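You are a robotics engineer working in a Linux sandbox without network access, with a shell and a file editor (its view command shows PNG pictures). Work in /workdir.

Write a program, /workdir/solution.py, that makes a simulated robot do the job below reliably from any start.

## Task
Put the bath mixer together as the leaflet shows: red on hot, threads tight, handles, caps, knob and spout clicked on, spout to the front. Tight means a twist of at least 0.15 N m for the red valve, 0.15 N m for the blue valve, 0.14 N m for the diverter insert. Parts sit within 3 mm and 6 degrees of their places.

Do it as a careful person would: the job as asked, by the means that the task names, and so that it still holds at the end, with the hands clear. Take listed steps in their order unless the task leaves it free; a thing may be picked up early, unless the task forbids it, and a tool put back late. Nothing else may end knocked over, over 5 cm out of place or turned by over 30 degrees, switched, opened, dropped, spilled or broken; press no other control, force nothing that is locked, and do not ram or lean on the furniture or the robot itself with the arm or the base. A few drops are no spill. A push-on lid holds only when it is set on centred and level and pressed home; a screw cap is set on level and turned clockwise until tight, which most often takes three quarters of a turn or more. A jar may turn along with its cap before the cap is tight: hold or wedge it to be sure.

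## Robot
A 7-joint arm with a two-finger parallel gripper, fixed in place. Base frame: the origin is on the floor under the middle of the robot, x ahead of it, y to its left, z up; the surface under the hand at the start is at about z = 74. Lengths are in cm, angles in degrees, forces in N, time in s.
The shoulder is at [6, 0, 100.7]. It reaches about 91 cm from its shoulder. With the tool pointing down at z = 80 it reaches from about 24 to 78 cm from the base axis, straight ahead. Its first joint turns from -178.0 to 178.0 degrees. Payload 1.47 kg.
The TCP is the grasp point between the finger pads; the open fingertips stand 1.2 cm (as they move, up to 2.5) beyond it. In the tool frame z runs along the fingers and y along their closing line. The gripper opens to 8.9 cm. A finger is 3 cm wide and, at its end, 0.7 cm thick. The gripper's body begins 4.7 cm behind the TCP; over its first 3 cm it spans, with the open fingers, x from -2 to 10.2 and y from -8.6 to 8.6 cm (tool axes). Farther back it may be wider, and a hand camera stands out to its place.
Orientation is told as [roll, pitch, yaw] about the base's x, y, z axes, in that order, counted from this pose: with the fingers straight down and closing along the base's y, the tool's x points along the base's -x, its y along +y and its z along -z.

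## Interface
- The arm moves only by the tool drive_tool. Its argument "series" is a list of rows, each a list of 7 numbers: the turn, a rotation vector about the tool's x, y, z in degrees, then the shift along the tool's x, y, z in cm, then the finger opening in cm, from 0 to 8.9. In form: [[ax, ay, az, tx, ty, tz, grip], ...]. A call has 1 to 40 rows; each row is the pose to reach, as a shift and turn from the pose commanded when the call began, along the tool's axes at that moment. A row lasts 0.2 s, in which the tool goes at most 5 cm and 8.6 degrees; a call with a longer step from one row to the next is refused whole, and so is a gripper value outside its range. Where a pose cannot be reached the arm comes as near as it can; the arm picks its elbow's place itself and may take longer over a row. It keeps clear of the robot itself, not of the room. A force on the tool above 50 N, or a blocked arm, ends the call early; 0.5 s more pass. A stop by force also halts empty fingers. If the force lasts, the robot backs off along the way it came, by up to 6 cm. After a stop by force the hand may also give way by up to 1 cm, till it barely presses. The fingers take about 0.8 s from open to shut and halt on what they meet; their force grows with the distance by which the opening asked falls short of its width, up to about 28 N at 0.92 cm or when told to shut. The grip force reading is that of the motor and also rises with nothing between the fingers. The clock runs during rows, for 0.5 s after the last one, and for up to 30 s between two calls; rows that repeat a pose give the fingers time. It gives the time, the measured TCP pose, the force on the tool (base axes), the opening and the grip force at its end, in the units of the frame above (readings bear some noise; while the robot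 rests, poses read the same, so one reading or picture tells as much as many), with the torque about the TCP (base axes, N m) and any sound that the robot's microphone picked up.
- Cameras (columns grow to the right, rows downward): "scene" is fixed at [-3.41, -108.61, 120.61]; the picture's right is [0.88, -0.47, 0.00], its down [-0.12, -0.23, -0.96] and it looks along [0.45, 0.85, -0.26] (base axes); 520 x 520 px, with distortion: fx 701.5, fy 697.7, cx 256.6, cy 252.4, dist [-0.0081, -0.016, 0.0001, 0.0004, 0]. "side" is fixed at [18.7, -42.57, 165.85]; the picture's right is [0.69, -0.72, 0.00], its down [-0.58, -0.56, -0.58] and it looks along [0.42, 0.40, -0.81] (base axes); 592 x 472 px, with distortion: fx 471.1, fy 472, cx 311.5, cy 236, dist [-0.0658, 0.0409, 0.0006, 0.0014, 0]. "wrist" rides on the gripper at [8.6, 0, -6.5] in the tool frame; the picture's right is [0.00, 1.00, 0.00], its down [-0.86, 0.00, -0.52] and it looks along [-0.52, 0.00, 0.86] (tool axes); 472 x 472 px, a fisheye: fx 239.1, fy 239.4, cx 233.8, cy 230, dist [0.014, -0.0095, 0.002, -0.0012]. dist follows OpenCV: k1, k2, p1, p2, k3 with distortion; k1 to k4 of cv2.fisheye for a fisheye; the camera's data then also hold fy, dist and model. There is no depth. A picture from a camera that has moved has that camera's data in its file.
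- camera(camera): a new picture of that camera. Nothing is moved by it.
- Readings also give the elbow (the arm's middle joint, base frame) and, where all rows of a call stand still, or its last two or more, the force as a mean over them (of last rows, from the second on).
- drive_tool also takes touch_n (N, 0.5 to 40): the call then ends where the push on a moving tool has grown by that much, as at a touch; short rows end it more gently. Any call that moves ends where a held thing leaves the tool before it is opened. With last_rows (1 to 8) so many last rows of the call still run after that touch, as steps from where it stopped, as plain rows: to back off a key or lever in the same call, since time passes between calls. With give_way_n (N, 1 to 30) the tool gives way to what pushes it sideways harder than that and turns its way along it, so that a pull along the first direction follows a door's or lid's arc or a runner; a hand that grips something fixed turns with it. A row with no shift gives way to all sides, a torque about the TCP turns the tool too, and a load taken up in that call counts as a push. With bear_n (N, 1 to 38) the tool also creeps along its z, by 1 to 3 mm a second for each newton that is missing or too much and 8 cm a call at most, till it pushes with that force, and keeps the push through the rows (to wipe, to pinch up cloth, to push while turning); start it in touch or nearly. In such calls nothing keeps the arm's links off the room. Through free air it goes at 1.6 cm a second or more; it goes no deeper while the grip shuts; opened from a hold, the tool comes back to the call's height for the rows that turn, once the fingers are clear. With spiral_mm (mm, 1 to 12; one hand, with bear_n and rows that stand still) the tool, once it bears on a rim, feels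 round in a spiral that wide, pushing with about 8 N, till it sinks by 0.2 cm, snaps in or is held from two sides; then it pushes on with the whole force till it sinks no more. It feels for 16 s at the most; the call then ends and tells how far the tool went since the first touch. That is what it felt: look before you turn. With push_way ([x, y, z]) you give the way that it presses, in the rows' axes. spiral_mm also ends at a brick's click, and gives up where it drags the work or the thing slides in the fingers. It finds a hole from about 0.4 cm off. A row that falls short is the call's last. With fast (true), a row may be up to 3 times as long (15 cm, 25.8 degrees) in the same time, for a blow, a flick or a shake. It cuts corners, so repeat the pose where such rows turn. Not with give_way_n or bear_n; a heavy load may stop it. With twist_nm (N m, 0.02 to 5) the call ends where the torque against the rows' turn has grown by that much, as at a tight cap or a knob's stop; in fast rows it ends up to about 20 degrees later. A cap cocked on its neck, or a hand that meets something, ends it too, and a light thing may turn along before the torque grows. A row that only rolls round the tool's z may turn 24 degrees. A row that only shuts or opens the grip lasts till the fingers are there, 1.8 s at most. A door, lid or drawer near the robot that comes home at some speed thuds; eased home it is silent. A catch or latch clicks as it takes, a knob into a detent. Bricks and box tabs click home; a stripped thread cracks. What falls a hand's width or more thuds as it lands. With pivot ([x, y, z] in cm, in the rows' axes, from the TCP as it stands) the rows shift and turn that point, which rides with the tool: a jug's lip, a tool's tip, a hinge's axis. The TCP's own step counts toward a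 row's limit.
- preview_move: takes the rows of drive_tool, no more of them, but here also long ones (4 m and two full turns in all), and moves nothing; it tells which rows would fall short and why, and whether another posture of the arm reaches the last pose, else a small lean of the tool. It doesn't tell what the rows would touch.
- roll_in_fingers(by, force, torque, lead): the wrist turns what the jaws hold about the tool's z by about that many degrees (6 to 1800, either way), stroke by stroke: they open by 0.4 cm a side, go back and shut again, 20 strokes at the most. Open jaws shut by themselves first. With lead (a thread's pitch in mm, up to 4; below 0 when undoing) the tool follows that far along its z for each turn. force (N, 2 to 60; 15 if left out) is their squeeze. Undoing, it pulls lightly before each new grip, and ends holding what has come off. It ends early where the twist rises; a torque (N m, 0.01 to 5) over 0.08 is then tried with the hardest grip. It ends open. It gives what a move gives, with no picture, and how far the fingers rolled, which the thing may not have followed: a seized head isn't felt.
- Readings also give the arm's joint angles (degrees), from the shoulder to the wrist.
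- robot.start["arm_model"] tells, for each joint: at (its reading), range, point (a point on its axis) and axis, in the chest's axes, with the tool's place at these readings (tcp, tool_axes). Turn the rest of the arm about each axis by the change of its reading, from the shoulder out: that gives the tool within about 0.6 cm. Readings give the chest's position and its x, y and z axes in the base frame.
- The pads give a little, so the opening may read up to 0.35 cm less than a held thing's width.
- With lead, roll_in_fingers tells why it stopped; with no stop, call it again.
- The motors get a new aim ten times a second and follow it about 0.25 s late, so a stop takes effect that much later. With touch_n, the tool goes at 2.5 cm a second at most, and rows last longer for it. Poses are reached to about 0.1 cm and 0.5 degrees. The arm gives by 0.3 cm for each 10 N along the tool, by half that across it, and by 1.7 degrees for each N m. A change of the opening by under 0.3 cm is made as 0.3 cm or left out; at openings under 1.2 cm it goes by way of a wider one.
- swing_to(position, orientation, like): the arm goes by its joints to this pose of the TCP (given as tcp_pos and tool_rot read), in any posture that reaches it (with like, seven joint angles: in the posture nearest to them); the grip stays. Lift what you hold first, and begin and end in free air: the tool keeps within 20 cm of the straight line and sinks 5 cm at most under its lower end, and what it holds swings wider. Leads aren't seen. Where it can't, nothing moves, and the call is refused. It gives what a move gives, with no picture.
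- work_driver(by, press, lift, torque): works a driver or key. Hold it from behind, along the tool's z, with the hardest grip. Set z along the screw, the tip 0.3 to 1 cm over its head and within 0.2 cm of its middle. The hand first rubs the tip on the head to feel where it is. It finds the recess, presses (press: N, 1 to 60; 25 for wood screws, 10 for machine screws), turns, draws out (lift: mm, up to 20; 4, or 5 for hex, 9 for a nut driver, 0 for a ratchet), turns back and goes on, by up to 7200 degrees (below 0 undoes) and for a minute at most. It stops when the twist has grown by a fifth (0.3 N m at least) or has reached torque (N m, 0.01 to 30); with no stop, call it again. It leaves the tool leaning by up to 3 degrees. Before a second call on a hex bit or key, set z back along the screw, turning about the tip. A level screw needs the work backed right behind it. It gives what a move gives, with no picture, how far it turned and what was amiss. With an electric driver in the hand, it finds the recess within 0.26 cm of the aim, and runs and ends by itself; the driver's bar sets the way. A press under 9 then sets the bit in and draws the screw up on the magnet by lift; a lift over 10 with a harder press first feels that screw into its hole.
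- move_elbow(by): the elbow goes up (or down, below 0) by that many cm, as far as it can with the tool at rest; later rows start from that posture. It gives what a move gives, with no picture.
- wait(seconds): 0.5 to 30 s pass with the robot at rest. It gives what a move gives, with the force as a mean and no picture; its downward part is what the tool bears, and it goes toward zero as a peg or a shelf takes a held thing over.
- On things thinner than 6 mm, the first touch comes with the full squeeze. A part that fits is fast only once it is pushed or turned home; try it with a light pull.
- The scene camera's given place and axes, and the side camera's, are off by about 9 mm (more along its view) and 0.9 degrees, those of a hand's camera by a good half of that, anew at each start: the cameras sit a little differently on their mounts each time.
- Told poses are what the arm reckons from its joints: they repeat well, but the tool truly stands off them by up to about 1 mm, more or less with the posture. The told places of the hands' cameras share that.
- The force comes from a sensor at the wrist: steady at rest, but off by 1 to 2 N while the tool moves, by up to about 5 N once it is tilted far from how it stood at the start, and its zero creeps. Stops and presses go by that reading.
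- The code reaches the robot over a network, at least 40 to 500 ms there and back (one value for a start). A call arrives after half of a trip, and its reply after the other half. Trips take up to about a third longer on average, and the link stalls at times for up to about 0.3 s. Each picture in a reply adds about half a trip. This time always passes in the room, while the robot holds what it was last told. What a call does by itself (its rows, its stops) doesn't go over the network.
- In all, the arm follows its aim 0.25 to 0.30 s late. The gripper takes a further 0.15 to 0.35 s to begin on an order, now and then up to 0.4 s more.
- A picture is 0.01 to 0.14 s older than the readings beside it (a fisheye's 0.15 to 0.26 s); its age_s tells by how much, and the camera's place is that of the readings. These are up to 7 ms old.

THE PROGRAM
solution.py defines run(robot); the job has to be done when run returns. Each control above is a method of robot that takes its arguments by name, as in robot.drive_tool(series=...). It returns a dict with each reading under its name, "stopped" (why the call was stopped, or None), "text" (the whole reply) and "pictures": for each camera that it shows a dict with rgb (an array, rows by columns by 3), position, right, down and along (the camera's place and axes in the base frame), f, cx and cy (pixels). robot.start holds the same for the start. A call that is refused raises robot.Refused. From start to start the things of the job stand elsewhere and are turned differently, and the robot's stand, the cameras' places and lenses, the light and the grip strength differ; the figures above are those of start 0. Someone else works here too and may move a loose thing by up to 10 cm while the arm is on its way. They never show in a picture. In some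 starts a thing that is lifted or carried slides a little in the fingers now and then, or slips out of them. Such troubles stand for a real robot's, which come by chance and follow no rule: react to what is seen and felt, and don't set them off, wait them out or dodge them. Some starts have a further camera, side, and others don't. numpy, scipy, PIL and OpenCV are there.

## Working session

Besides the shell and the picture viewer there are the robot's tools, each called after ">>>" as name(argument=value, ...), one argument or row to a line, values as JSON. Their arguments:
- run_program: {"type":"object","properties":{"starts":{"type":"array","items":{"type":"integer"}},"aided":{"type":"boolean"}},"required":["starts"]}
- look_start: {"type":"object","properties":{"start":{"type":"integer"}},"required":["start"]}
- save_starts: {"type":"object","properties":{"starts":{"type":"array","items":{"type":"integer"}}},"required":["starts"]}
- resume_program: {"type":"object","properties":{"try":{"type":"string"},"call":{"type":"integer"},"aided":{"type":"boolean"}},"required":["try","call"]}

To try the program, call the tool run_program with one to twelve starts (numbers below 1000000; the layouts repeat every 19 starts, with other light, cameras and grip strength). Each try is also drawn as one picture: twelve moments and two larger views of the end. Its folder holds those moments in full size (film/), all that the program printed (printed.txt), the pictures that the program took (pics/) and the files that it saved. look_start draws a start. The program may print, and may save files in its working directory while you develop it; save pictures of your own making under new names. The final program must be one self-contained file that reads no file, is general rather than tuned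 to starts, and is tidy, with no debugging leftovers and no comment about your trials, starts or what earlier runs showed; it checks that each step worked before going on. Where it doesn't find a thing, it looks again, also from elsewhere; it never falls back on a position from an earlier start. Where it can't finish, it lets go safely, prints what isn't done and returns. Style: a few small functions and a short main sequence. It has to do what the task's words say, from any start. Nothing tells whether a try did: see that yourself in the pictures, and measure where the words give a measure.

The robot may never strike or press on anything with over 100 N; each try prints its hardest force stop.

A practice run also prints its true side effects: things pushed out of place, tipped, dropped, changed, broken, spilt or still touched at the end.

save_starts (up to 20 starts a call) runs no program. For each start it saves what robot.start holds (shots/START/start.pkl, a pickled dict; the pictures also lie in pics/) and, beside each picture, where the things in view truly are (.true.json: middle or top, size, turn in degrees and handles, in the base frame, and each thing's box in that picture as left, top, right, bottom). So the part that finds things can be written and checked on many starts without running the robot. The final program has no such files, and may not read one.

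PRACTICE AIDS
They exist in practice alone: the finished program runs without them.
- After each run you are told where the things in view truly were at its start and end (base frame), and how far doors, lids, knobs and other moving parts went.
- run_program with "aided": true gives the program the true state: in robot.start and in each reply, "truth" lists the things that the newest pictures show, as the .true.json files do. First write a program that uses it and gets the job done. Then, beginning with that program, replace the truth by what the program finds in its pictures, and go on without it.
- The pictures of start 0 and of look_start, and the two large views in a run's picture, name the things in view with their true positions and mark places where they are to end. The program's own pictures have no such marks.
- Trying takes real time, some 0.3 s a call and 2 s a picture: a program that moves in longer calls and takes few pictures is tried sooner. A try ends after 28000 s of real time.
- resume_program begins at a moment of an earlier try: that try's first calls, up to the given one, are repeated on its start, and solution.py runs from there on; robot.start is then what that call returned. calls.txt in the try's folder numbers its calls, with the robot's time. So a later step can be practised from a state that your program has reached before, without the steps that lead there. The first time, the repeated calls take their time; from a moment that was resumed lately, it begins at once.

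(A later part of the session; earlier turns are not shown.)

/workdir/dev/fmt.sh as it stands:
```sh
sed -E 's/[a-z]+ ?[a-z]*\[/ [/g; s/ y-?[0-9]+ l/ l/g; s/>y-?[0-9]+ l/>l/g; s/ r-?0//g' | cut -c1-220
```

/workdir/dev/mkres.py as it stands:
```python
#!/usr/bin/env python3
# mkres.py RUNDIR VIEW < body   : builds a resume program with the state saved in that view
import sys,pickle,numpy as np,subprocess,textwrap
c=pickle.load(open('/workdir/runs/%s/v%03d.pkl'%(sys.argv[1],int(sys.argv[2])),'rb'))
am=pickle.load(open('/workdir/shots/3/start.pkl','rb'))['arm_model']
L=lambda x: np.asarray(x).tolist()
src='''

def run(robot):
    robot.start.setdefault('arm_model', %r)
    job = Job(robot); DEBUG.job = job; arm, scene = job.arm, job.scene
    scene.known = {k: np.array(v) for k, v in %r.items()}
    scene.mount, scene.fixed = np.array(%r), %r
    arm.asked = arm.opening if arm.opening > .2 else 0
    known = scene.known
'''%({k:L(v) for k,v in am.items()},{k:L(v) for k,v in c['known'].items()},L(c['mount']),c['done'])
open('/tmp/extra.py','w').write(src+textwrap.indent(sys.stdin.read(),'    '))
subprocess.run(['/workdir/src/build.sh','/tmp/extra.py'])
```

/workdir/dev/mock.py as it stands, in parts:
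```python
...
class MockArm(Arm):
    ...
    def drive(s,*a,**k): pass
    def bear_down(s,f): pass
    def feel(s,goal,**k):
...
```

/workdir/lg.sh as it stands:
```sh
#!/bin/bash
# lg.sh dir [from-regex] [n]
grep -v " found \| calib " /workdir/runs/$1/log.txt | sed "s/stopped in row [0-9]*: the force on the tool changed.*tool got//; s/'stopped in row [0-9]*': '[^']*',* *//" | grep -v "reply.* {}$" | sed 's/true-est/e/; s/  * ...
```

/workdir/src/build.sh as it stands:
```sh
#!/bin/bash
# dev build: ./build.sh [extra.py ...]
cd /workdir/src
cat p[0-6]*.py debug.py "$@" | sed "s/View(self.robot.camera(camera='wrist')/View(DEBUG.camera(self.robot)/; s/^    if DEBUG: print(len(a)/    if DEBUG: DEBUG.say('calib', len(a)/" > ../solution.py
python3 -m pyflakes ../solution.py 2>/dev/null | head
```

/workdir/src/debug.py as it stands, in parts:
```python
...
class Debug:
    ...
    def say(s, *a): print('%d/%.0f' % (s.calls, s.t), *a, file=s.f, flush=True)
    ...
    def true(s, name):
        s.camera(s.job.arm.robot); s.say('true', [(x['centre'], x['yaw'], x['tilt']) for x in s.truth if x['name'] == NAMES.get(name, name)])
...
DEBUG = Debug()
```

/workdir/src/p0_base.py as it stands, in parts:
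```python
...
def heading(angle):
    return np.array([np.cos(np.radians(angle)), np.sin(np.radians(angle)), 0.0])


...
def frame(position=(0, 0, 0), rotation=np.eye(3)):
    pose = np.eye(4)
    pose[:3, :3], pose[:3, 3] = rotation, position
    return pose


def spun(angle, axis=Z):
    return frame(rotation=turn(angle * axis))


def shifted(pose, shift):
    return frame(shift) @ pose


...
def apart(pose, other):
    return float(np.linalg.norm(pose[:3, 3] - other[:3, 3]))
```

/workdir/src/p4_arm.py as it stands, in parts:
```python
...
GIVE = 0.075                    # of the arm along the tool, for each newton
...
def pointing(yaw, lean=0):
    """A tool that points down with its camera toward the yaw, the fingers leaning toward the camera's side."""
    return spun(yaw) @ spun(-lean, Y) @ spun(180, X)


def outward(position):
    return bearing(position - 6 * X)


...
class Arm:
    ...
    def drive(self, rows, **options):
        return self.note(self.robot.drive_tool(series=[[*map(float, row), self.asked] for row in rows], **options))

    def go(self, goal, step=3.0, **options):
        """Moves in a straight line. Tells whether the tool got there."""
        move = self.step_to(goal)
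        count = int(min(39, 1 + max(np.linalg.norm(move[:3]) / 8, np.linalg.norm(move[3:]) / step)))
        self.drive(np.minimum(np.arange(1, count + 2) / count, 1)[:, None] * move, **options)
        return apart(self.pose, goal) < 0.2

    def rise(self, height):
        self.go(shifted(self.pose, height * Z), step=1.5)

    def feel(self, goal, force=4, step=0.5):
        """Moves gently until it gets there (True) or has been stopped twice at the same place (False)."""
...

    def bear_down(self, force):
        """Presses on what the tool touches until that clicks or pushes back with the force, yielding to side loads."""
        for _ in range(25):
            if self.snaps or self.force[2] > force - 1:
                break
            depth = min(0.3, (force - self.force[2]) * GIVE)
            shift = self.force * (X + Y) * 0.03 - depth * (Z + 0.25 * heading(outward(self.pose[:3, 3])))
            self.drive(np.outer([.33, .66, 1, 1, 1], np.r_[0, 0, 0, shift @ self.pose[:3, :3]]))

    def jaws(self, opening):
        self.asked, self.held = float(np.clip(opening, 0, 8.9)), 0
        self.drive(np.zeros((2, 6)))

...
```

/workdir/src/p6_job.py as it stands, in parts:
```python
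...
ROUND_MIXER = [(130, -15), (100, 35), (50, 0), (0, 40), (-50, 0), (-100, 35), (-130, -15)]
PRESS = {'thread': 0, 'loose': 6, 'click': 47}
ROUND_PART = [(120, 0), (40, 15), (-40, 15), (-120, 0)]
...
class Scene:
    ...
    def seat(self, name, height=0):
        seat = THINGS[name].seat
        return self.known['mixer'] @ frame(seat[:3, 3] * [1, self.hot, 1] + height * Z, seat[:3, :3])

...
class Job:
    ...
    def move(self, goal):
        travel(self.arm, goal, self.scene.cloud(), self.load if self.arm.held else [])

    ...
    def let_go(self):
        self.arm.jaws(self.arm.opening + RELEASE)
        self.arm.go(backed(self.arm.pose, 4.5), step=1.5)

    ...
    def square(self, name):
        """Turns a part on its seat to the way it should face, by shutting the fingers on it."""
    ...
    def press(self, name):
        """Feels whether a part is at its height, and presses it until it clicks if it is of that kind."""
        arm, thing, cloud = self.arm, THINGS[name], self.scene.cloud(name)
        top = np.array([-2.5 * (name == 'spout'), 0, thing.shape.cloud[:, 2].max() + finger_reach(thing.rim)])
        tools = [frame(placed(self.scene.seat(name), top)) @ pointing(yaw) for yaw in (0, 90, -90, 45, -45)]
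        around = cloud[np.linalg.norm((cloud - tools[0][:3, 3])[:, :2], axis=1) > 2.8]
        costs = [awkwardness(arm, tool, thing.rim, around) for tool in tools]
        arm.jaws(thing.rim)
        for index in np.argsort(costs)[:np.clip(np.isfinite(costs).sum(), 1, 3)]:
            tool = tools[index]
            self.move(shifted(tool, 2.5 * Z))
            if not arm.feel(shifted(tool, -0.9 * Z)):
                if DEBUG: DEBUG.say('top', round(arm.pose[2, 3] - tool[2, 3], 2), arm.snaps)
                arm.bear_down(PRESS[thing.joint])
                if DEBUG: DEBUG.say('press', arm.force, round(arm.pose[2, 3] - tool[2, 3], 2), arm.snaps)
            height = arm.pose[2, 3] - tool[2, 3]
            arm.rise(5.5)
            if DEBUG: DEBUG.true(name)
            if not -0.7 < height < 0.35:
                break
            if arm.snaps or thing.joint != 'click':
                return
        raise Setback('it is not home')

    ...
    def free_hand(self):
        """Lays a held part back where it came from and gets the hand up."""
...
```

View /workdir/runs/026_start42/film.png

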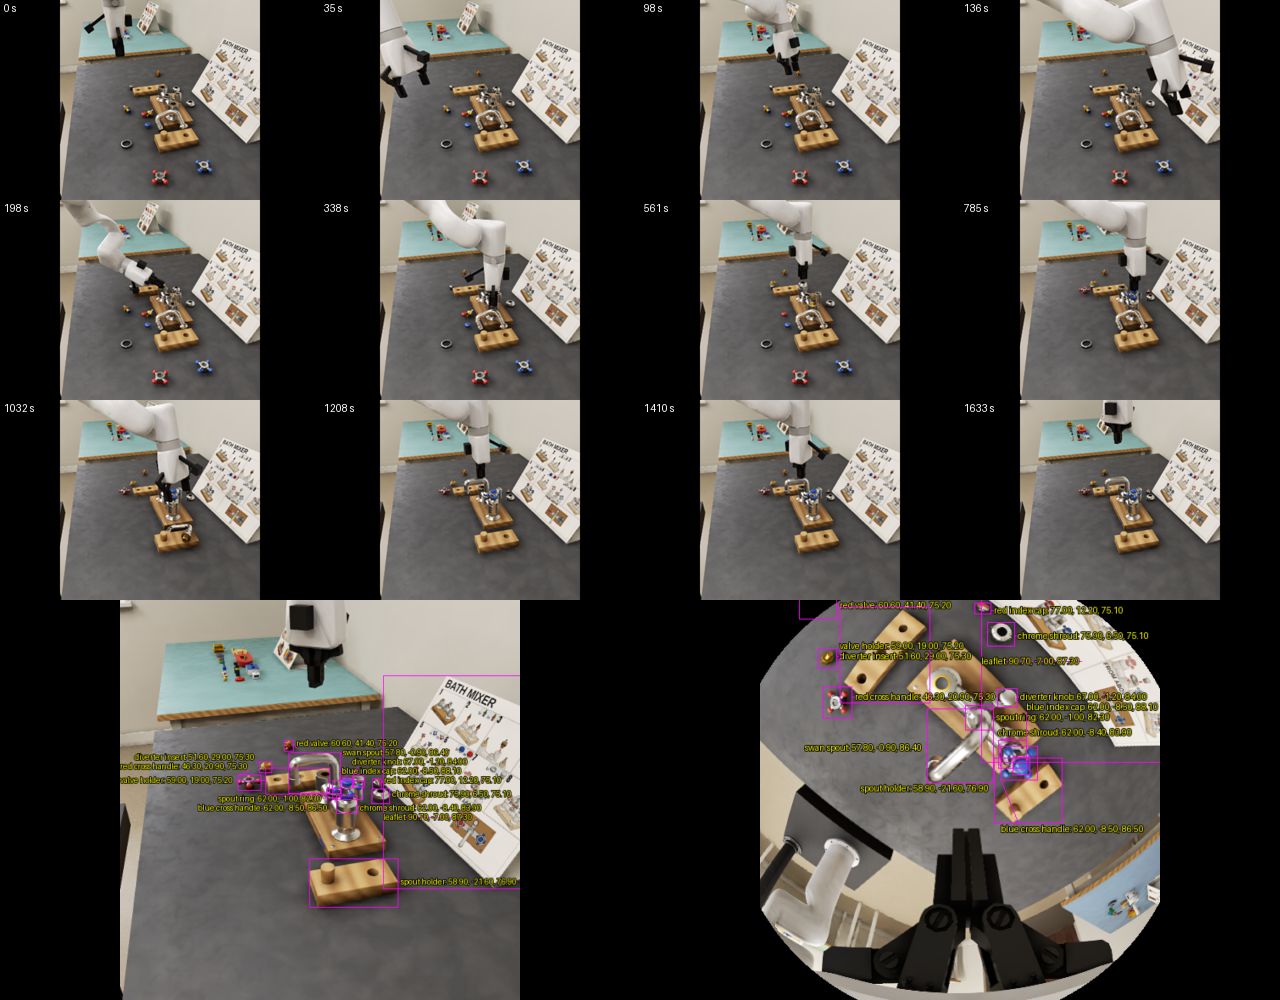

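```bash
cd /workdir; for d in runs/02[134]_start*; do echo $d; ./lg.sh $(basename $d) "===== spout" 200 | grep "top \|press \|true \|snap\|!!!" | tail -5; done 2>&1 | cut -c1-150 | head -120
```

```text
runs/021_start19
446/975 top -0.35 0
447/976 reply [59.65, -0.93, 94.05] [-0.5, -0.5, 1.6] 0.0 {'heard': 'snap'}
447/976 press 12 -0.38 1
448/976 true [([58.0, -1.1, 86.5], -89.0, 0)]
runs/021_start21
runs/021_start22
385/836 true [([46.9, -28.4, 75.4], 40.0, 96)]
386/837 !!!! it did not click
410/868 !!!! it was not found
434/898 !!!! it was not found
458/928 !!!! it was not found
runs/021_start24
417/891 true [([37.6, 5.6, 75.4], -38.0, 96)]
418/892 !!!! it did not click
442/919 !!!! it was not found
466/948 !!!! it was not found
490/976 !!!! it was not found
runs/021_start26
381/882 top -0.38 0
382/884 reply [64.57, -6.07, 93.99] [-0.7, 0.3, 2.8] 0.0 {'heard': 'snap'}
382/884 press 12 -0.44 1
383/884 true [([63.0, -6.0, 86.5], -90.0, 0)]
runs/021_start27
runs/021_start29
361/811 true [([35.8, 7.7, 75.4], -15.0, 95)]
362/813 !!!! it did not click
386/842 !!!! it was not found
410/875 !!!! it was not found
434/910 !!!! it was not found
runs/021_start32
406/882 true [([35.1, -1.5, 75.4], 76.0, 96)]
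407/883 !!!! it did not click
431/912 !!!! it was not found
455/942 !!!! it was not found
479/971 !!!! it was not found
runs/021_start33
runs/021_start35
runs/021_start36
381/861 top -0.4 0
382/862 press 12 -0.41 0
383/864 reply [59.64, -0.96, 93.98] [-1.3, 0.3, 1.0] 0.0 {'heard': 'snap'}
383/864 press 22 -0.45 1
384/864 true [([58.0, -1.0, 86.5], -90.0, 0)]
runs/021_start37
344/907 true [([40.1, 19.7, 75.4], -88.0, 96)]
345/909 !!!! it did not click
369/941 !!!! it was not found
393/977 !!!! it was not found
417/1012 !!!! it was not found
runs/023_start38
571/1156 press 25 [-4.3, 0.3, 14.2] -0.48 0
572/1159 press 35 [-7.2, 0.5, 22.4] -0.52 0
573/1161 reply [59.94, -0.9, 93.88] [-8.6, 0.0, 31.4] 0.0 {'heard': 'snap'}
573/1161 press 43 [-8.6, 0.0, 31.4] -0.55 1
575/1163 true [([58.0, -0.9, 86.5], -91.0, 0)]
runs/024_start41
runs/024_start42
749/1485 !!!! it would not go on
836/1658 !!!! it would not go on
925/1823 !!!! it would not go on
1107/2130 !!!! it slipped out of the fingers
1155/2229 !!!! it is not where it was seen
runs/024_start45
529/1164 press 25 [-2.7, -1.0, 14.1] -0.51 0
530/1167 press 35 [-4.4, -1.0, 21.2] -0.53 0
531/1170 reply [65.02, -5.92, 93.93] [-1.7, -0.3, 29.0] 0.0 {'heard': 'snap'}
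531/1170 press 43 [-1.7, -0.3, 29.0] -0.5 1
533/1171 true [([63.0, -6.0, 86.5], -90.0, 0)]
runs/024_start46
562/1318 press 25 [-2.6, 1.0, 12.4] -0.47 0
563/1321 press 35 [-6.6, 0.4, 22.0] -0.48 0
564/1324 reply [64.84, -11.05, 93.93] [-5.2, 2.1, 29.3] 0.0 {'heard': 'snap'}
564/1324 press 43 [-5.2, 2.1, 29.3] -0.5 1
566/1326 true [([63.0, -11.0, 86.5], -90.0, 0)]
runs/024_start47
480/1186 press 25 [-2.7, 0.1, 13.4] -0.48 0
481/1189 press 35 [-6.3, 1.1, 23.8] -0.48 0
482/1192 reply [59.95, -1.03, 93.91] [-4.5, -1.3, 30.3] 0.0 {'heard': 'snap'}
482/1192 press 43 [-4.5, -1.3, 30.3] -0.52 1
484/1194 true [([58.1, -0.5, 86.5], -97.0, 0)]
runs/024_start48
441/993 press 25 [-3.3, 0.1, 13.3] -0.42 0
442/996 press 35 [-6.5, -0.1, 23.6] -0.45 0
443/998 reply [59.96, -1.01, 93.94] [-9.3, 0.0, 31.6] 0.0 {'heard': 'snap'}
443/998 press 43 [-9.3, 0.0, 31.6] -0.49 1
445/1000 true [([58.0, -1.1, 86.5], -88.0, 0)]
runs/024_start50
runs/024_start51
runs/024_start52
runs/024_start54
473/998 press 25 [-3.6, -1.7, 13.4] -0.48 0
474/1001 press 35 [-6.8, -0.9, 22.0] -0.5 0
475/1004 reply [59.86, 8.99, 93.92] [-6.4, -3.0, 31.3] 0.0 {'heard': 'snap'}
475/1004 press 43 [-6.4, -3.0, 31.3] -0.51 1
477/1005 true [([58.0, 9.1, 86.5], -91.0, 0)]
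runs/024_start55
438/920 press 25 [-2.4, 0.5, 13.6] -0.46 0
439/923 press 35 [-5.4, 0.4, 22.2] -0.48 0
440/925 reply [59.91, -0.92, 93.92] [-8.1, 0.3, 31.9] 0.0 {'heard': 'snap'}
440/925 press 43 [-8.1, 0.3, 31.9] -0.51 1
442/927 true [([58.0, -0.9, 86.5], -91.0, 0)]
```

```bash
cd /workdir; python3 - <<'EOF'
import re
p='src/p4_arm.py'; s=open(p).read()
old=s[s.index("    def bear_down"):s.index("    def jaws")]
new='''    def bear_down(self, force, slant):
        """Presses on what the tool touches, with a share to the side, until that clicks or pushes back with the force."""
        for _ in range(25):
            if self.snaps or self.force[2] > force - 1:
                break
            depth = min(0.3, (force - self.force[2]) * GIVE)
            astray = self.force * (X + Y) + (self.force[2] + depth / GIVE) * slant
            shift = 0.03 * astray - depth * (Z + 0.25 * heading(outward(self.pose[:3, 3])))
            self.drive(np.outer([.33, .66, 1, 1, 1], np.r_[0, 0, 0, shift @ self.pose[:3, :3]]))

'''
s=s.replace(old,new); open(p,'w').write(s)
p='src/p6_job.py'; s=open(p).read()
s=s.replace("arm.bear_down(PRESS[thing.joint])","arm.bear_down(PRESS[thing.joint], self.scene.seat(name)[:3, :2] @ -top[:2] / 11)")
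open(p,'w').write(s)
EOF
./lg.sh 024_start47 "===== spout" 30; sed -n 466,478p runs/024_start47/calls.txt; ls runs/024_start47/v*.pkl | tail -1; tail -3 runs/026_start42/calls.txt
```

```text
436/1087 ===== spout
450/1111 option spout 0.71 [ 59.51 -20.74 78.29] tilt 20 e [-0.01 0.14 0.21] tilt 15 yaw 6.0
450/1111 plan 1.58 [ 59.22 -22.22 84.01] yaw 95 lean 12 roll 4 open 3.6 -> [58.55 -0.94 92.49] yaw -0 lean -7 roll 0
454/1126 spot v90 0.85 moved [ 0.02 -0.02 0. ] e [0.05 0.16 0.21] tilt 15 yaw 6.0
457/1130 spot v91 0.81 moved [ 0.04 -0.01 0. ] e [-0.02 0.17 0.21] tilt 15 yaw 6.0
459/1133 gripped v92 o 2.01 e [0.01 0.17 0.22] tilt 15 yaw 4.0 
464/1143 above v93 o 2.01 e [ 0.28 -0.01 0.16] tilt 6 yaw -90.0 
465/1143 spot v94 0.65 moved [0.07 0.01 0.16] e [ 0.18 -0.04 -0.02] tilt 6 yaw -90.0
469/1150 touched v95 o 2.01 e [ 0.27 -0.03 -0.04] tilt 4 yaw -89.0 from goal [ 0.1 -0.02 0.37]
470/1168 reply [57.55, -0.43, 92.08] [2.0, -3.1, 4.6] 2.01 {'the tool went since the first touch': [-0.86, 0.55, -0.54]}
472/1169 spiralled v96 o 1.95 e [ 0.62 -0.21 0.13] tilt 4 yaw -92.0 from goal [-0.55 0.36 -0.12]
478/1181 top -0.44 0
479/1183 press 15 [-0.7, 0.4, 6.5] -0.47 0
480/1186 press 25 [-2.7, 0.1, 13.4] -0.48 0
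481/1189 press 35 [-6.3, 1.1, 23.8] -0.48 0
482/1192 reply [59.95, -1.03, 93.91] [-4.5, -1.3, 30.3] 0.0 {'heard': 'snap'}
482/1192 press 43 [-4.5, -1.3, 30.3] -0.52 1
484/1194 true [([58.1, -0.5, 86.5], -97.0, 0)]
466 1148.2 s drive_tool
467 1149.6 s drive_tool
468 1150.0 s camera
469 1167.8 s drive_tool
470 1169.1 s drive_tool
471 1169.6 s camera
472 1171.7 s drive_tool
473 1173.5 s drive_tool
474 1175.5 s drive_tool
475 1176.7 s swing_to
476 1179.3 s drive_tool
477 1180.8 s drive_tool
478 1183.3 s drive_tool
runs/024_start47/v096.pkl
957 1630.8 s drive_tool
958 1632.0 s drive_tool
959 1633.2 s drive_tool
```

```bash
cd /workdir/dev; python3 mkres.py 024_start47 96 <<'EOF'
known['spout'] = scene.seat('spout', .1)
arm.rise(3)
DEBUG.true('spout')
job.square('spout')
DEBUG.true('spout')
job.press('spout')
tool = scene.seat('spout') @ frame((-4.25, 0, 11.3)) @ pointing(0)
arm.jaws(3.6); job.move(shifted(tool, 4 * Z)); arm.feel(tool); arm.jaws(0)
for a in (2, 4, 6, 8, 10):
    arm.go(scene.seat('spout') @ spun(a) @ np.linalg.inv(scene.seat('spout')) @ tool)
    DEBUG.say(a, arm.force, DEBUG.last['torque']); DEBUG.true('spout')
job.let_go(); DEBUG.true('spout')
job.square('spout'); DEBUG.true('spout')
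job.free_hand()
EOF
```

```text
(no output)
```

>>> resume_program(
  try="024_start47",
  call=473,
  aided=true,
)

```text
start 47: the program ran to its end; ended at 1212 s after 49 calls; force stops 0; side effects: none; picture: runs/027_start47/film.png
truly, at the start (base frame, cm): chrome shroud middle [77.7, 27.0, 75.1], turned 25.0 degrees; chrome shroud middle [61.1, 38.6, 75.1], turned 38.0 degrees; spout ring middle [40.4, 18.0, 74.5], turned -45.0 degrees; red valve middle [77.8, 16.8, 75.2], turned -33.0 degrees; blue valve middle [41.4, 3.2, 75.2], turned 126.0 degrees; red cross handle middle [51.1, -35.9, 75.3], turned 168.0 degrees; blue cross handle middle [64.2, -30.1, 75.3], turned -65.0 degrees; red index cap middle [46.7, -6.8, 74.8], turned -105.0 degrees; blue index cap middle [52.0, -11.6, 74.8], turned -78.0 degrees; diverter insert middle [47.0, 2.5, 75.2], turned -118.0 degrees; diverter knob middle [51.8, 35.6, 75.2], turned -164.0 degrees; swan spout middle [59.5, -20.6, 78.5], turned 6.0 degrees; valve holder middle [59.0, 19.0, 75.2], turned -90.0 degrees
truly, at the end (base frame, cm): chrome shroud middle [62.1, -8.4, 83.9], turned 9.0 degrees; chrome shroud middle [62.0, 6.5, 83.9], turned 39.0 degrees; spout ring middle [62.1, -1.0, 82.3], turned 0.0 degrees; red valve middle [62.0, 6.5, 83.9], turned 180.0 degrees; blue valve middle [62.0, -8.5, 83.9], turned 165.0 degrees; red cross handle middle [62.0, 6.5, 86.5], turned -179.0 degrees; blue cross handle middle [62.0, -8.5, 86.5], turned -90.0 degrees; red index cap middle [62.0, 6.5, 88.2], turned -101.0 degrees; blue index cap middle [62.0, -8.5, 88.1], turned -138.0 degrees; diverter insert middle [66.6, -1.0, 83.6], turned 149.0 degrees; diverter knob middle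 [66.6, -1.0, 85.6], turned -168.0 degrees; swan spout middle [58.0, -0.9, 86.5], turned -90.0 degrees; spout holder middle [59.0, -21.1, 76.9], turned -90.0 degrees; valve holder middle [59.0, 19.0, 75.2], turned -90.0 degrees; leaflet middle [87.6, -10.3, 87.3], turned -93.0 degrees
```

```bash
cd /workdir; d=$(ls -t runs | head -1); echo $d; ./lg.sh $d . 70
```

```text
027_start47
3/1135 true [([57.8, -1.0, 86.5], -89.0, 3)]
7/1144 square 2.01 [0.2 0. 0.6] [0.04, 0.03, -0.01]
10/1148 true [([57.8, -0.9, 86.5], -90.0, 3)]
14/1155 top -0.43 0
22/1171 reply [59.83, -0.97, 93.89] [-0.8, -0.4, 30.7] 0.0 {'heard': 'snap'}
22/1171 press [-0.8 -0.4 30.7] -0.54 1
24/1173 true [([58.0, -0.9, 86.5], -90.0, 0)]
29/1183 2 [2.7 1.6 0.8] [-0.01, 0.06, -0.84]
30/1183 true [([58.0, -1.0, 86.5], -90.0, 0)]
31/1185 4 [3.1 5.1 0.6] [0.08, -0.02, -1.12]
32/1185 true [([58.0, -1.0, 86.5], -90.0, 0)]
33/1187 6 [1.6 9.7 0.6] [0.13, -0.06, -1.14]
34/1187 true [([58.0, -1.0, 86.5], -90.0, 0)]
35/1189 8 [ 4.7 16.5 -0.9] [0.31, -0.06, -1.21]
36/1189 true [([58.0, -1.0, 86.5], -90.0, 0)]
37/1191 10 [ 5.3 25.1 -2.5] [0.43, -0.1, -1.2]
38/1191 true [([58.0, -1.0, 86.5], -90.0, 0)]
41/1196 true [([58.0, -0.9, 86.5], -90.0, 0)]
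45/1204 square 2.01 [ 0.2 -0.7 0.7] [0.05, 0.03, -0.07]
48/1208 true [([58.0, -0.9, 86.5], -90.0, 0)]
```

```bash
cd /workdir; sed -n 12,23p runs/027_start47/trace.txt | cut -c1-120; cd dev; python3 mkres.py 026_start42 14 <<'EOF'
known['spout'] = scene.seat('spout', .1)
job.press('spout')
job.free_hand()
EOF
grep -n "" ../runs/026_start42/calls.txt | sed -n 680,690p
```

```text
14 1155.3 [59.53, -0.92, 94.0] [0.1, 0.1, 179.9] [-0.4, 0.0, 1.6] 0.0 [-1.2, 13.7, 0.3, 104.4, -0.2, 61.9, -0.8] stopped
15 1157.3 [59.57, -0.9, 93.98] [0.1, 0.5, 179.9] [-0.4, 0.0, 4.8] 0.0 [-1.2, 13.5, 0.3, 104.8, -0.2, 61.3, -0.8] 
16 1159.2 [59.58, -0.95, 93.94] [0.1, 0.7, 179.9] [-1.3, -0.1, 8.7] 0.0 [-1.2, 13.4, 0.3, 105.0, -0.2, 60.9, -0.8] 
17 1161.1 [59.6, -0.92, 93.93] [0.1, 0.8, 179.9] [-2.1, -0.1, 13.0] 0.0 [-1.2, 13.4, 0.3, 105.1, -0.2, 60.7, -0.7] 
18 1163.1 [59.61, -0.96, 93.92] [0.1, 1.0, 180.0] [-3.0, 0.0, 16.9] 0.0 [-1.2, 13.3, 0.3, 105.3, -0.2, 60.5, -0.8] 
19 1165.0 [59.66, -0.96, 93.9] [0.1, 1.2, 179.9] [-4.4, 0.2, 21.3] 0.0 [-1.2, 13.3, 0.3, 105.3, -0.2, 60.2, -0.8] 
20 1166.9 [59.62, -0.9, 93.88] [0.1, 1.3, 179.9] [-5.1, 0.3, 24.0] 0.0 [-1.2, 13.2, 0.3, 105.5, -0.2, 60.0, -0.7] 
21 1168.9 [59.62, -0.93, 93.86] [0.1, 1.4, 180.0] [-7.2, 0.2, 28.6] 0.0 [-1.2, 13.2, 0.3, 105.7, -0.2, 59.8, -0.8] 
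22 1170.9 [59.83, -0.97, 93.89] [0.2, 1.4, 179.9] [-0.8, -0.4, 30.7] 0.0 [-1.2, 13.5, 0.3, 105.2, -0.3, 60.0, -0.8] 
23 1172.8 [59.3, -0.92, 97.08] [0.1, 0.3, 180.0] [0.4, 0.0, 0.7] 0.0 [-1.2, 11.7, 0.3, 101.9, -0.2, 66.1, -0.8] 
25 1175.4 [59.3, -0.92, 97.06] [0.1, 0.3, 180.0] [0.3, -0.1, 0.7] 3.6 [-1.2, 11.7, 0.3, 101.9, -0.2, 66.1, -0.8] 
26 1176.6 [57.68, -0.92, 96.33] [0.1, 0.3, 179.9] [0.3, 0.3, 0.7] 3.6 [-1.2, 8.9, 0.3, 106.7, -0.2, 64.0, -0.8] 
680:680 1177.3 s drive_tool
681:681 1178.9 s drive_tool
682:682 1180.4 s drive_tool
683:683 1181.7 s drive_tool
684:684 1183.4 s drive_tool
685:685 1184.3 s swing_to
686:686 1186.4 s drive_tool
687:687 1187.5 s drive_tool
688:688 1189.1 s drive_tool
689:689 1190.7 s drive_tool
690:690 1192.3 s drive_tool
```

```bash
cd /workdir; ls -t runs | head -3; tail -12 solution.py | cut -c1-200; grep -n "bear_down" src/*.py
```

```text
027_start47
026_start42
025_start50


def run(robot):
    robot.start.setdefault('arm_model', {'at': [-102.51, -52.21, 71.89, 101.62, 49.16, 96.73, 147.13], 'range': [[-175.0, 175.0], [-116.0, 118.0], [-175.0, 175.0], [-3.0, 181.0], [-175.0, 175.0], [-95
    job = Job(robot); DEBUG.job = job; arm, scene = job.arm, job.scene
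    scene.known = {k: np.array(v) for k, v in {'mixer': [[0.9999998270086422, 0.0005882029288474042, 0.0, 62.02215871911927], [-0.0005882029288474043, 0.9999998270086422, 0.0, -1.0235279009332081], [0
    scene.mount, scene.fixed = np.array([[0.9999659931541051, -0.007495047571622153, -0.0034404646813533486, -0.27652822595758786], [0.007467047263664941, 0.999939472744029, -0.008080473597240968, 0.1
    arm.asked = arm.opening if arm.opening > .2 else 0
    known = scene.known
    known['spout'] = scene.seat('spout', .1)
    job.press('spout')
    job.free_hand()
src/p4_arm.py:116:    def bear_down(self, force, slant):
src/p6_job.py:308:                arm.bear_down(PRESS[thing.joint], self.scene.seat(name)[:3, :2] @ -top[:2] / 11)
```

>>> resume_program(
  try="026_start42",
  call=682,
  aided=true,
)

```text
start 42: the program crashed; ended at 1231 s after 32 calls; force stops 0; side effects: mx spout is still touched; picture: runs/028_start42/film.png
truly, at the start (base frame, cm): chrome shroud middle [73.6, 1.2, 75.1], turned 21.0 degrees; chrome shroud middle [72.2, 16.2, 75.1], turned 138.0 degrees; spout ring middle [41.6, -17.4, 74.5], turned -175.0 degrees; red valve middle [68.4, 38.1, 75.2], turned 96.0 degrees; blue valve middle [44.9, 4.8, 75.2], turned -44.0 degrees; red cross handle middle [48.9, -35.6, 75.3], turned 27.0 degrees; blue cross handle middle [63.0, -35.4, 75.3], turned -58.0 degrees; red index cap middle [51.5, -1.1, 74.8], turned -99.0 degrees; blue index cap middle [51.3, -9.1, 74.8], turned 88.0 degrees; diverter insert middle [54.0, -1.7, 75.4], turned -172.0 degrees; diverter knob middle [50.5, 24.8, 75.2], turned 2.0 degrees; swan spout middle [59.4, -13.2, 77.1], turned -114.0 degrees; valve holder middle [59.0, 19.0,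 75.2], turned -90.0 degrees; spout holder middle [59.0, -21.0, 76.9], turned -90.0 degrees
truly, at the end (base frame, cm): chrome shroud middle [62.0, -8.4, 83.9], turned -51.0 degrees; chrome shroud middle [75.9, 6.5, 75.1], turned 84.0 degrees; spout ring middle [61.9, -0.9, 82.3], turned -120.0 degrees; red valve middle [60.6, 41.4, 75.2], turned 156.0 degrees; red cross handle middle [46.3, 20.9, 75.3], turned 169.0 degrees; blue cross handle middle [62.0, -8.5, 86.5], turned -91.0 degrees; red index cap middle [77.0, 12.2, 75.1], turned -69.0 degrees; blue index cap middle [62.0, -8.5, 88.1], turned 133.0 degrees; diverter insert middle [51.6, 29.0, 75.3], turned 66.0 degrees; diverter knob middle [73.7, -1.0, 75.2], turned -30.0 degrees; swan spout middle [60.3, -1.0, 88.5], turned -90.0 degrees; valve holder middle [59.0, 19.0, 75.2], turned -90.0 degrees; spout holder middle [58.9, -21.6, 76.9], turned -91.0 degrees; leaflet middle [90.7, -7.0, 87.3], turned -85.0 degrees
Traceback (most recent call last):
  File "solution.py", line 1407, in run
    job.press('spout')
    ~~~~~~~~~^^^^^^^^^
  File "solution.py", line 1300, in press
    raise Setback('it is not home')
<run_path>.Setback: it is not home
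```

```bash
cd /workdir; d=$(ls -t runs | head -1); echo $d; ./lg.sh $d . 70
```

```text
028_start42
6/1189 top -0.26 0
31/1230 press [-1.2 0. 2. ] -7.62 0
33/1231 true [([60.3, -1.0, 88.6], -90.0, 52)]
```

```bash
cd /workdir; cut -c1-90 runs/028_start42/trace.txt | head -20; ls runs/028_start42/film
```

```text
1 1182.5 [57.86, -0.99, 92.56] [0.1, 0.1, -180.0] [0.4, 0.0, 0.1] 3.04 [-3.3, 11.4, 2.3, 1
2 1183.9 [57.86, -0.99, 92.56] [0.1, 0.1, -180.0] [0.6, 0.2, 0.2] 2.0 [-3.3, 11.4, 2.3, 10
3 1185.1 [57.85, -1.01, 96.5] [0.1, 0.1, -180.0] [0.4, -0.1, -1.7] 2.0 [-3.3, 9.3, 2.3, 10
4 1186.0 [59.52, -1.0, 96.96] [0.1, 0.1, -180.0] [0.4, -0.1, -1.8] 2.0 [-3.1, 12.3, 2.3, 1
5 1188.2 [59.61, -0.99, 94.17] [0.1, 0.2, -180.0] [0.0, 0.2, 0.1] 2.0 [-3.1, 13.6, 2.3, 10
6 1189.2 [59.6, -0.99, 94.17] [0.1, 0.2, -180.0] [0.1, 0.1, -0.2] 2.0 [-3.1, 13.6, 2.3, 10
7 1190.8 [59.59, -0.99, 94.17] [0.1, 0.2, -180.0] [-2.2, 0.2, 4.5] 2.0 [-3.1, 13.6, 2.3, 1
8 1192.4 [59.54, -1.0, 94.18] [0.1, 0.5, -180.0] [-2.5, -0.5, 6.4] 2.0 [-3.1, 13.4, 2.3, 1
9 1194.2 [59.52, -1.0, 94.17] [0.1, 0.6, -180.0] [-4.3, -0.6, 10.9] 2.0 [-3.1, 13.3, 2.3, 
10 1195.8 [59.47, -0.99, 94.17] [0.1, 1.0, -179.9] [-5.0, 0.5, 15.2] 2.0 [-3.1, 12.9, 2.3,
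11 1197.4 [59.44, -0.99, 94.15] [0.1, 1.2, -179.9] [-6.4, 0.5, 19.8] 2.0 [-3.1, 12.8, 2.3,
12 1199.0 [59.33, -1.0, 94.08] [0.1, 1.4, -179.9] [-7.5, 0.0, 23.2] 2.0 [-3.1, 12.5, 2.3, 
13 1200.6 [59.19, -0.99, 93.97] [0.1, 1.3, -179.9] [-9.8, 0.2, 26.2] 2.0 [-3.1, 12.4, 2.3,
14 1202.4 [58.76, -1.0, 91.75] [0.1, 0.1, -180.0] [0.4, 0.0, -1.8] 2.0 [-3.1, 13.6, 2.2, 1
15 1204.0 [58.77, -0.99, 91.62] [0.1, 0.4, -180.0] [-0.1, -0.1, 1.3] 2.0 [-3.1, 13.5, 2.2,
16 1205.6 [58.72, -0.98, 91.57] [0.1, 0.7, -180.0] [-2.8, -0.2, 6.6] 2.0 [-3.1, 13.2, 2.2,
17 1207.2 [58.7, -0.97, 91.55] [0.1, 1.1, 180.0] [-3.0, -0.3, 8.9] 2.0 [-3.1, 12.9, 2.2, 1
18 1208.8 [58.57, -0.98, 91.13] [0.1, 1.1, -180.0] [-3.2, 0.0, 8.0] 2.0 [-3.1, 13.0, 2.2, 
19 1210.4 [58.49, -0.96, 90.82] [0.1, 1.0, 180.0] [-3.6, -0.2, 7.9] 2.0 [-3.1, 13.1, 2.2, 
20 1212.0 [58.34, -0.97, 90.47] [0.1, 0.9, 180.0] [-3.1, -0.1, 6.8] 2.0 [-3.1, 13.1, 2.2, 
00_1097s.png
01_1097s.png
02_1156s.png
03_1156s.png
04_1156s.png
05_1156s.png
06_1217s.png
07_1217s.png
08_1217s.png
09_1217s.png
10_1231s.png
11_1231s.png
```

View /workdir/runs/028_start42/film.png

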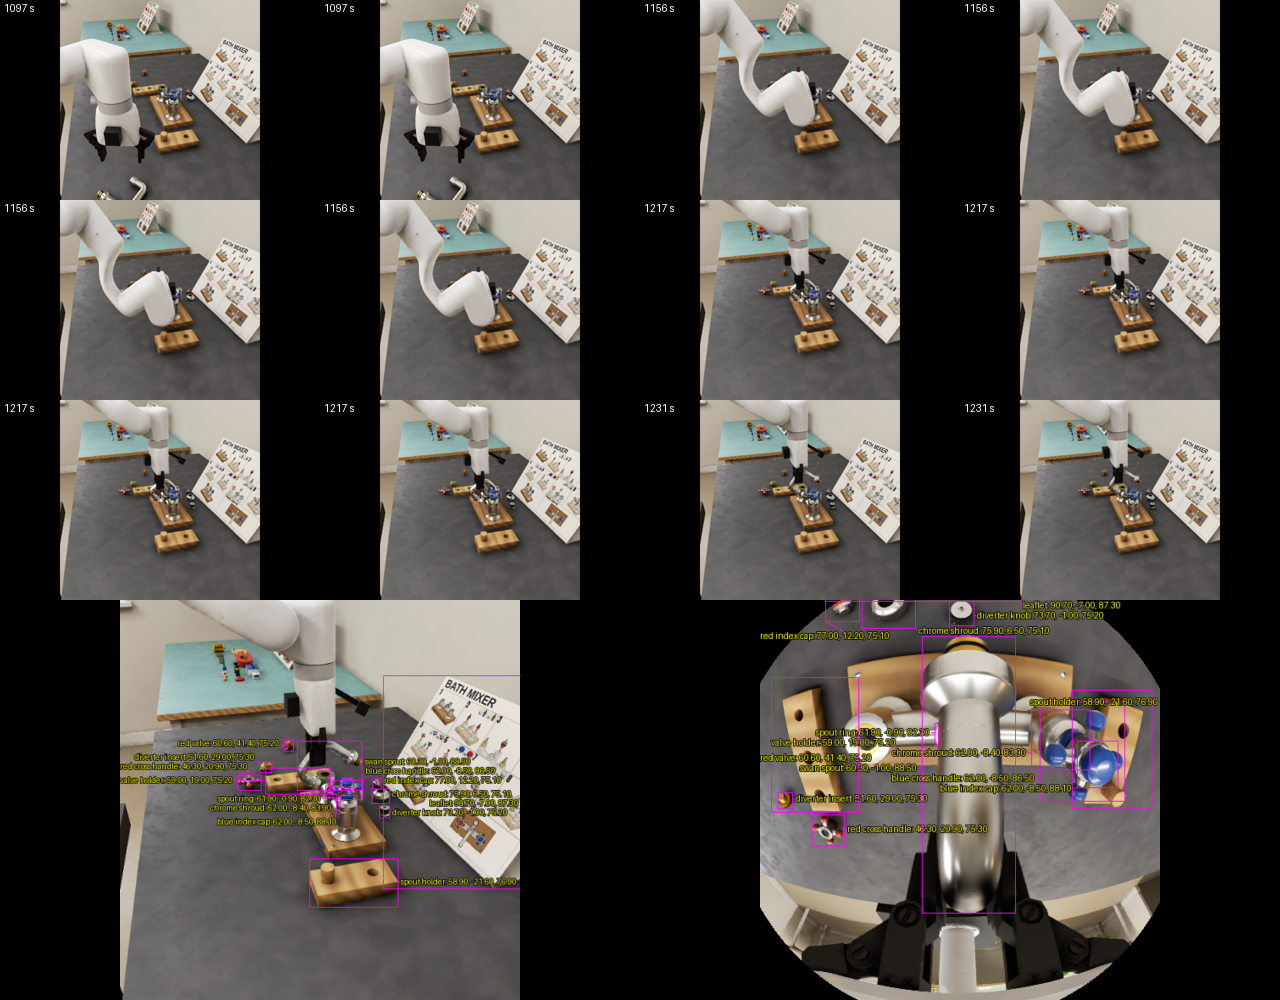

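```bash
cd /workdir; python3 - <<'EOF'
p='src/p4_arm.py'; s=open(p).read()
s=s.replace('''        for _ in range(25):
            if self.snaps or self.force[2] > force - 1:
''','''        start = self.pose
        for _ in range(25):
            if self.snaps or self.force[2] > force - 1 or apart(self.pose, start) > 0.9:
''')
open(p,'w').write(s)
EOF
cd dev; python3 mkres.py 026_start42 14 <<'EOF'
known['spout'] = scene.seat('spout', .1)
arm.rise(5)
job.press('spout')
job.free_hand()
EOF
```

```text
(no output)
```

>>> resume_program(
  try="026_start42",
  call=682,
  aided=true,
)

```text
start 42: the program ran to its end; ended at 1204 s after 15 calls; force stops 0; side effects: none; picture: runs/029_start42/film.png
truly, at the start (base frame, cm): chrome shroud middle [73.6, 1.2, 75.1], turned 21.0 degrees; chrome shroud middle [72.2, 16.2, 75.1], turned 138.0 degrees; spout ring middle [41.6, -17.4, 74.5], turned -175.0 degrees; red valve middle [68.4, 38.1, 75.2], turned 96.0 degrees; blue valve middle [44.9, 4.8, 75.2], turned -44.0 degrees; red cross handle middle [48.9, -35.6, 75.3], turned 27.0 degrees; blue cross handle middle [63.0, -35.4, 75.3], turned -58.0 degrees; red index cap middle [51.5, -1.1, 74.8], turned -99.0 degrees; blue index cap middle [51.3, -9.1, 74.8], turned 88.0 degrees; diverter insert middle [54.0, -1.7, 75.4], turned -172.0 degrees; diverter knob middle [50.5, 24.8, 75.2], turned 2.0 degrees; swan spout middle [59.4, -13.2, 77.1], turned -114.0 degrees; valve holder middle [59.0, 19.0, 75.2], turned -90.0 degrees; spout holder middle [59.0, -21.0, 76.9], turned -90.0 degrees
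truly, at the end (base frame, cm): chrome shroud middle [62.0, -8.4, 83.9], turned -51.0 degrees; chrome shroud middle [75.9, 6.5, 75.1], turned 84.0 degrees; spout ring middle [62.0, -1.0, 82.3], turned -130.0 degrees; red valve middle [60.6, 41.4, 75.2], turned 156.0 degrees; red cross handle middle [46.3, 20.9, 75.3], turned 169.0 degrees; blue cross handle middle [62.0, -8.5, 86.5], turned -91.0 degrees; red index cap middle [77.0, 12.2, 75.1], turned -69.0 degrees; blue index cap middle [62.0, -8.5, 88.1], turned 133.0 degrees; diverter insert middle [51.6, 29.0, 75.3], turned 66.0 degrees; diverter knob middle [67.0, -1.2, 84.0], turned -83.0 degrees; swan spout middle [58.0, -1.0, 86.5], turned -90.0 degrees; spout holder middle [58.9, -21.6, 76.9], turned -91.0 degrees; valve holder middle [59.0, 19.0, 75.2], turned -90.0 degrees; leaflet middle [90.7, -7.0, 87.3], turned -85.0 degrees
```

```bash
cd /workdir; d=$(ls -t runs | head -1); echo $d; ./lg.sh $d . 70;  cut -c1-90 runs/$d/trace.txt | head -24
```

```text
029_start42
6/1190 top -0.4 0
12/1200 reply [59.9, -1.03, 93.93] [0.9, 0.4, 21.8] 0.0 {'heard': 'snap'}
12/1200 press [ 0.9 0.4 21.8] -0.5 1
14/1201 true [([58.0, -1.0, 86.5], -90.0, 0)]
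1 1182.5 [57.86, -0.99, 92.56] [0.1, 0.1, -180.0] [0.4, 0.0, 0.1] 3.04 [-3.3, 11.4, 2.3, 1
2 1184.1 [57.84, -0.99, 97.54] [0.1, 0.2, -180.0] [0.3, -0.2, 0.0] 3.04 [-3.2, 8.9, 2.3, 1
3 1185.7 [57.84, -0.99, 97.53] [0.1, 0.2, -180.0] [0.3, -0.1, -0.1] 0.0 [-3.2, 8.9, 2.3, 1
4 1186.6 [59.54, -0.99, 96.98] [0.1, 0.2, -180.0] [0.4, -0.3, 0.0] 0.0 [-3.1, 12.3, 2.3, 1
5 1188.8 [59.56, -1.05, 94.0] [-0.1, -0.4, -180.0] [0.3, 0.1, 0.9] 0.0 [-3.2, 14.1, 2.3, 1
6 1189.9 [59.63, -1.06, 94.03] [0.1, 0.1, -180.0] [-0.3, 0.1, 0.7] 0.0 [-3.1, 13.8, 2.2, 1
7 1191.5 [59.61, -1.04, 94.0] [0.1, 0.3, -180.0] [-0.1, -0.1, 3.6] 0.0 [-3.1, 13.7, 2.2, 1
8 1193.1 [59.67, -1.07, 93.96] [0.1, 0.5, -180.0] [-1.5, 0.4, 8.2] 0.0 [-3.2, 13.7, 2.2, 1
9 1194.7 [59.64, -1.05, 93.95] [0.1, 0.7, -180.0] [-2.5, 0.3, 12.0] 0.0 [-3.1, 13.5, 2.2, 
10 1196.3 [59.68, -1.01, 93.95] [0.1, 0.8, -180.0] [-3.1, 0.0, 15.0] 0.0 [-3.1, 13.5, 2.2,
11 1197.9 [59.64, -1.08, 93.89] [0.1, 0.9, -180.0] [-3.9, -0.3, 18.9] 0.0 [-3.1, 13.4, 2.2
12 1199.5 [59.9, -1.03, 93.93] [0.1, 1.2, -180.0] [0.9, 0.4, 21.8] 0.0 [-3.1, 13.7, 2.2, 1
13 1201.1 [59.49, -1.06, 97.7] [0.1, 0.1, -180.0] [0.4, 0.5, -0.4] 0.0 [-3.1, 12.0, 2.2, 1
15 1202.4 [59.47, -1.05, 100.71] [0.1, 0.1, -180.0] [0.5, -0.2, -0.1] 0.0 [-3.1, 11.2, 2.2
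16 1203.8 [59.43, -1.08, 103.71] [0.1, 0.2, -180.0] [0.7, -0.1, -0.3] 0.0 [-3.1, 10.8, 2.2
```

```bash
cd /workdir; for d in runs/02[345]_start*; do echo -n "$(basename $d): "; awk '/=====/{n=$3 $4} / press /&&$NF==1{printf "%s %s | ", n, $(NF-2)}' $d/log.txt; echo; done
```

```text
023_start38: redhandle 31.3] | bluehandle 30.5] | knob 12.8] | spout 31.4] | 
024_start41: redhandle 42.1] | bluehandle 29.5] | redcap 12.3] | bluecap 12.5] | 
024_start42: redhandle 38.5] | bluehandle 38.1] | bluecap 13.2] | knob 21.4] | 
024_start45: redhandle 42.0] | bluehandle 37.6] | bluecap 13.0] | knob 28.4] | spout 29.0] | 
024_start46: redhandle 22.6] | bluehandle 29.7] | bluecap 12.0] | knob 20.3] | spout 29.3] | 
024_start47: redhandle 31.9] | bluehandle 31.5] | bluecap 14.2] | knob 22.9] | spout 30.3] | 
024_start48: redhandle 37.9] | bluehandle 22.8] | redcap 13.0] | knob 12.0] | spout 31.6] | 
024_start50: redhandle 38.8] | bluehandle 23.7] | 
024_start51: redhandle 39.0] | bluehandle 39.6] | bluecap 14.2] | 
024_start52: 
024_start54: redhandle 31.1] | bluehandle 38.7] | redcap 13.4] | bluecap 14.0] | spout 31.3] | 
024_start55: redhandle 22.0] | bluehandle 31.0] | knob 21.3] | spout 31.9] | 
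025_start50: 
```

```bash
cd /workdir; python3 - <<'EOF'
p='src/p4_arm.py'; s=open(p).read()
old=s[s.index("    def bear_down"):s.index("    def jaws")]
new='''    def bear_down(self, force, slant, rocks):
        """Presses on what the tool touches, with a share to the side, until it clicks or has been rocked at full force."""
        start, rocked = self.pose, 0
        for _ in range(30):
            missing = force - np.linalg.norm(self.force)
            rocked += missing < 1.5
            if self.snaps or rocked > rocks or apart(self.pose, start) > 0.9:
                break
            depth, share = np.clip(missing * GIVE, -0.1, 0.3), slant + 0.1 * (rocked > 0) * heading(60 * rocked)
            astray = self.force * (X + Y) + (self.force[2] + depth / GIVE) * share
            shift = 0.03 * astray - depth * (Z + 0.25 * heading(outward(self.pose[:3, 3])))
            self.drive(np.outer([.33, .66, 1, 1, 1], np.r_[0, 0, 0, shift @ self.pose[:3, :3]]))

'''
s=s.replace(old,new); open(p,'w').write(s)
p='src/p6_job.py'; s=open(p).read()
s=s.replace("arm.bear_down(PRESS[thing.joint], self.scene.seat(name)[:3, :2] @ -top[:2] / 11)","arm.bear_down(force, self.scene.seat(name)[:3, :2] @ -top[:2] / 9.5, rocks)")
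s=s.replace("PRESS = {'thread': 0, 'loose': 6, 'click': 47}","PRESS = {'thread': (0, 0), 'loose': (6, 0), 'click': (47, 6)}")
s=s.replace("        arm.jaws(thing.rim)\n        for index","        force, rocks = PRESS[thing.joint]\n        arm.jaws(thing.rim)\n        for index")
open(p,'w').write(s)
EOF
sed -i 's/def bear_down(s,f): pass/def bear_down(s,*f): pass/' dev/mock.py; src/build.sh; cd dev; export OMP_NUM_THREADS=1 OPENBLAS_NUM_THREADS=1; python3 mock.py q 0 | bash fmt.sh
```

```text
0
    insert 6 [8.6 w0.6 l0>l0 t90>90]  [7.6 w2.5 l-22>l67 t90>0] 
```

>>> run_program(
  starts=[61,63,64,65,66,69,70,71,72,73,74,75],
  aided=true,
)

```text
start 61: the simulator could not run this start; take another

start 63: the simulator could not run this start; take another

start 64: the simulator could not run this start; take another

start 65: the simulator could not run this start; take another

start 66: the simulator could not run this start; take another

start 69: the simulator could not run this start; take another

start 70: the simulator could not run this start; take another

start 71: the simulator could not run this start; take another

start 72: the simulator could not run this start; take another

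start 73: the simulator could not run this start; take another

start 74: the simulator could not run this start; take another

start 75: the simulator could not run this start; take another
```

```bash
cd /workdir; ls -t runs | head -4; python3 -c "import ast;ast.parse(open('solution.py').read());print('ok')"; ls -la runs/$(ls -t runs | head -1); df -h /workdir | tail -1; du -sh runs
```

```text
030_start75
030_start74
030_start73
030_start69
ok
total 10596
drwxr-xr-x  4 agent agent   4096 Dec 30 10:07 .
drwxr-xr-x 91 agent agent   4096 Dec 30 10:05 ..
drwxr-xr-x  2 agent agent   4096 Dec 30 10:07 .link
-rw-r--r--  1 agent agent    557 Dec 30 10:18 log.txt
drwxr-xr-x  2 agent agent   4096 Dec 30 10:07 pics
-rw-r--r--  1 agent agent      0 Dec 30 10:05 printed.txt
-rw-r--r--  1 agent agent  72086 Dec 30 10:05 solution.py
-rw-r--r--  1 agent agent   4300 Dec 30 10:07 trace.txt
-rw-r--r--  1 agent agent 670958 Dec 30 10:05 v000.pkl
-rw-r--r--  1 agent agent 670958 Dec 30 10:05 v001.pkl
-rw-r--r--  1 agent agent 670958 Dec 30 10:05 v002.pkl
-rw-r--r--  1 agent agent 671079 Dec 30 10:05 v003.pkl
-rw-r--r--  1 agent agent 671084 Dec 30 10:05 v004.pkl
-rw-r--r--  1 agent agent 671205 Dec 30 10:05 v005.pkl
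-rw-r--r--  1 agent agent 671079 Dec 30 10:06 v006.pkl
-rw-r--r--  1 agent agent 670958 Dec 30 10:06 v007.pkl
-rw-r--r--  1 agent agent 671084 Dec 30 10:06 v008.pkl
-rw-r--r--  1 agent agent 671539 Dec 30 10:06 v009.pkl
-rw-r--r--  1 agent agent 671539 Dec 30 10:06 v010.pkl
-rw-r--r--  1 agent agent 671539 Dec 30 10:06 v011.pkl
-rw-r--r--  1 agent agent 671539 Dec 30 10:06 v012.pkl
-rw-r--r--  1 agent agent 671539 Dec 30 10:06 v013.pkl
-rw-r--r--  1 agent agent 671539 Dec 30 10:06 v014.pkl
-rw-r--r--  1 agent agent 671539 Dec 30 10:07 v015.pkl
/dev/vda        252G  5.8G   76G   8% /
4.2G	runs
```

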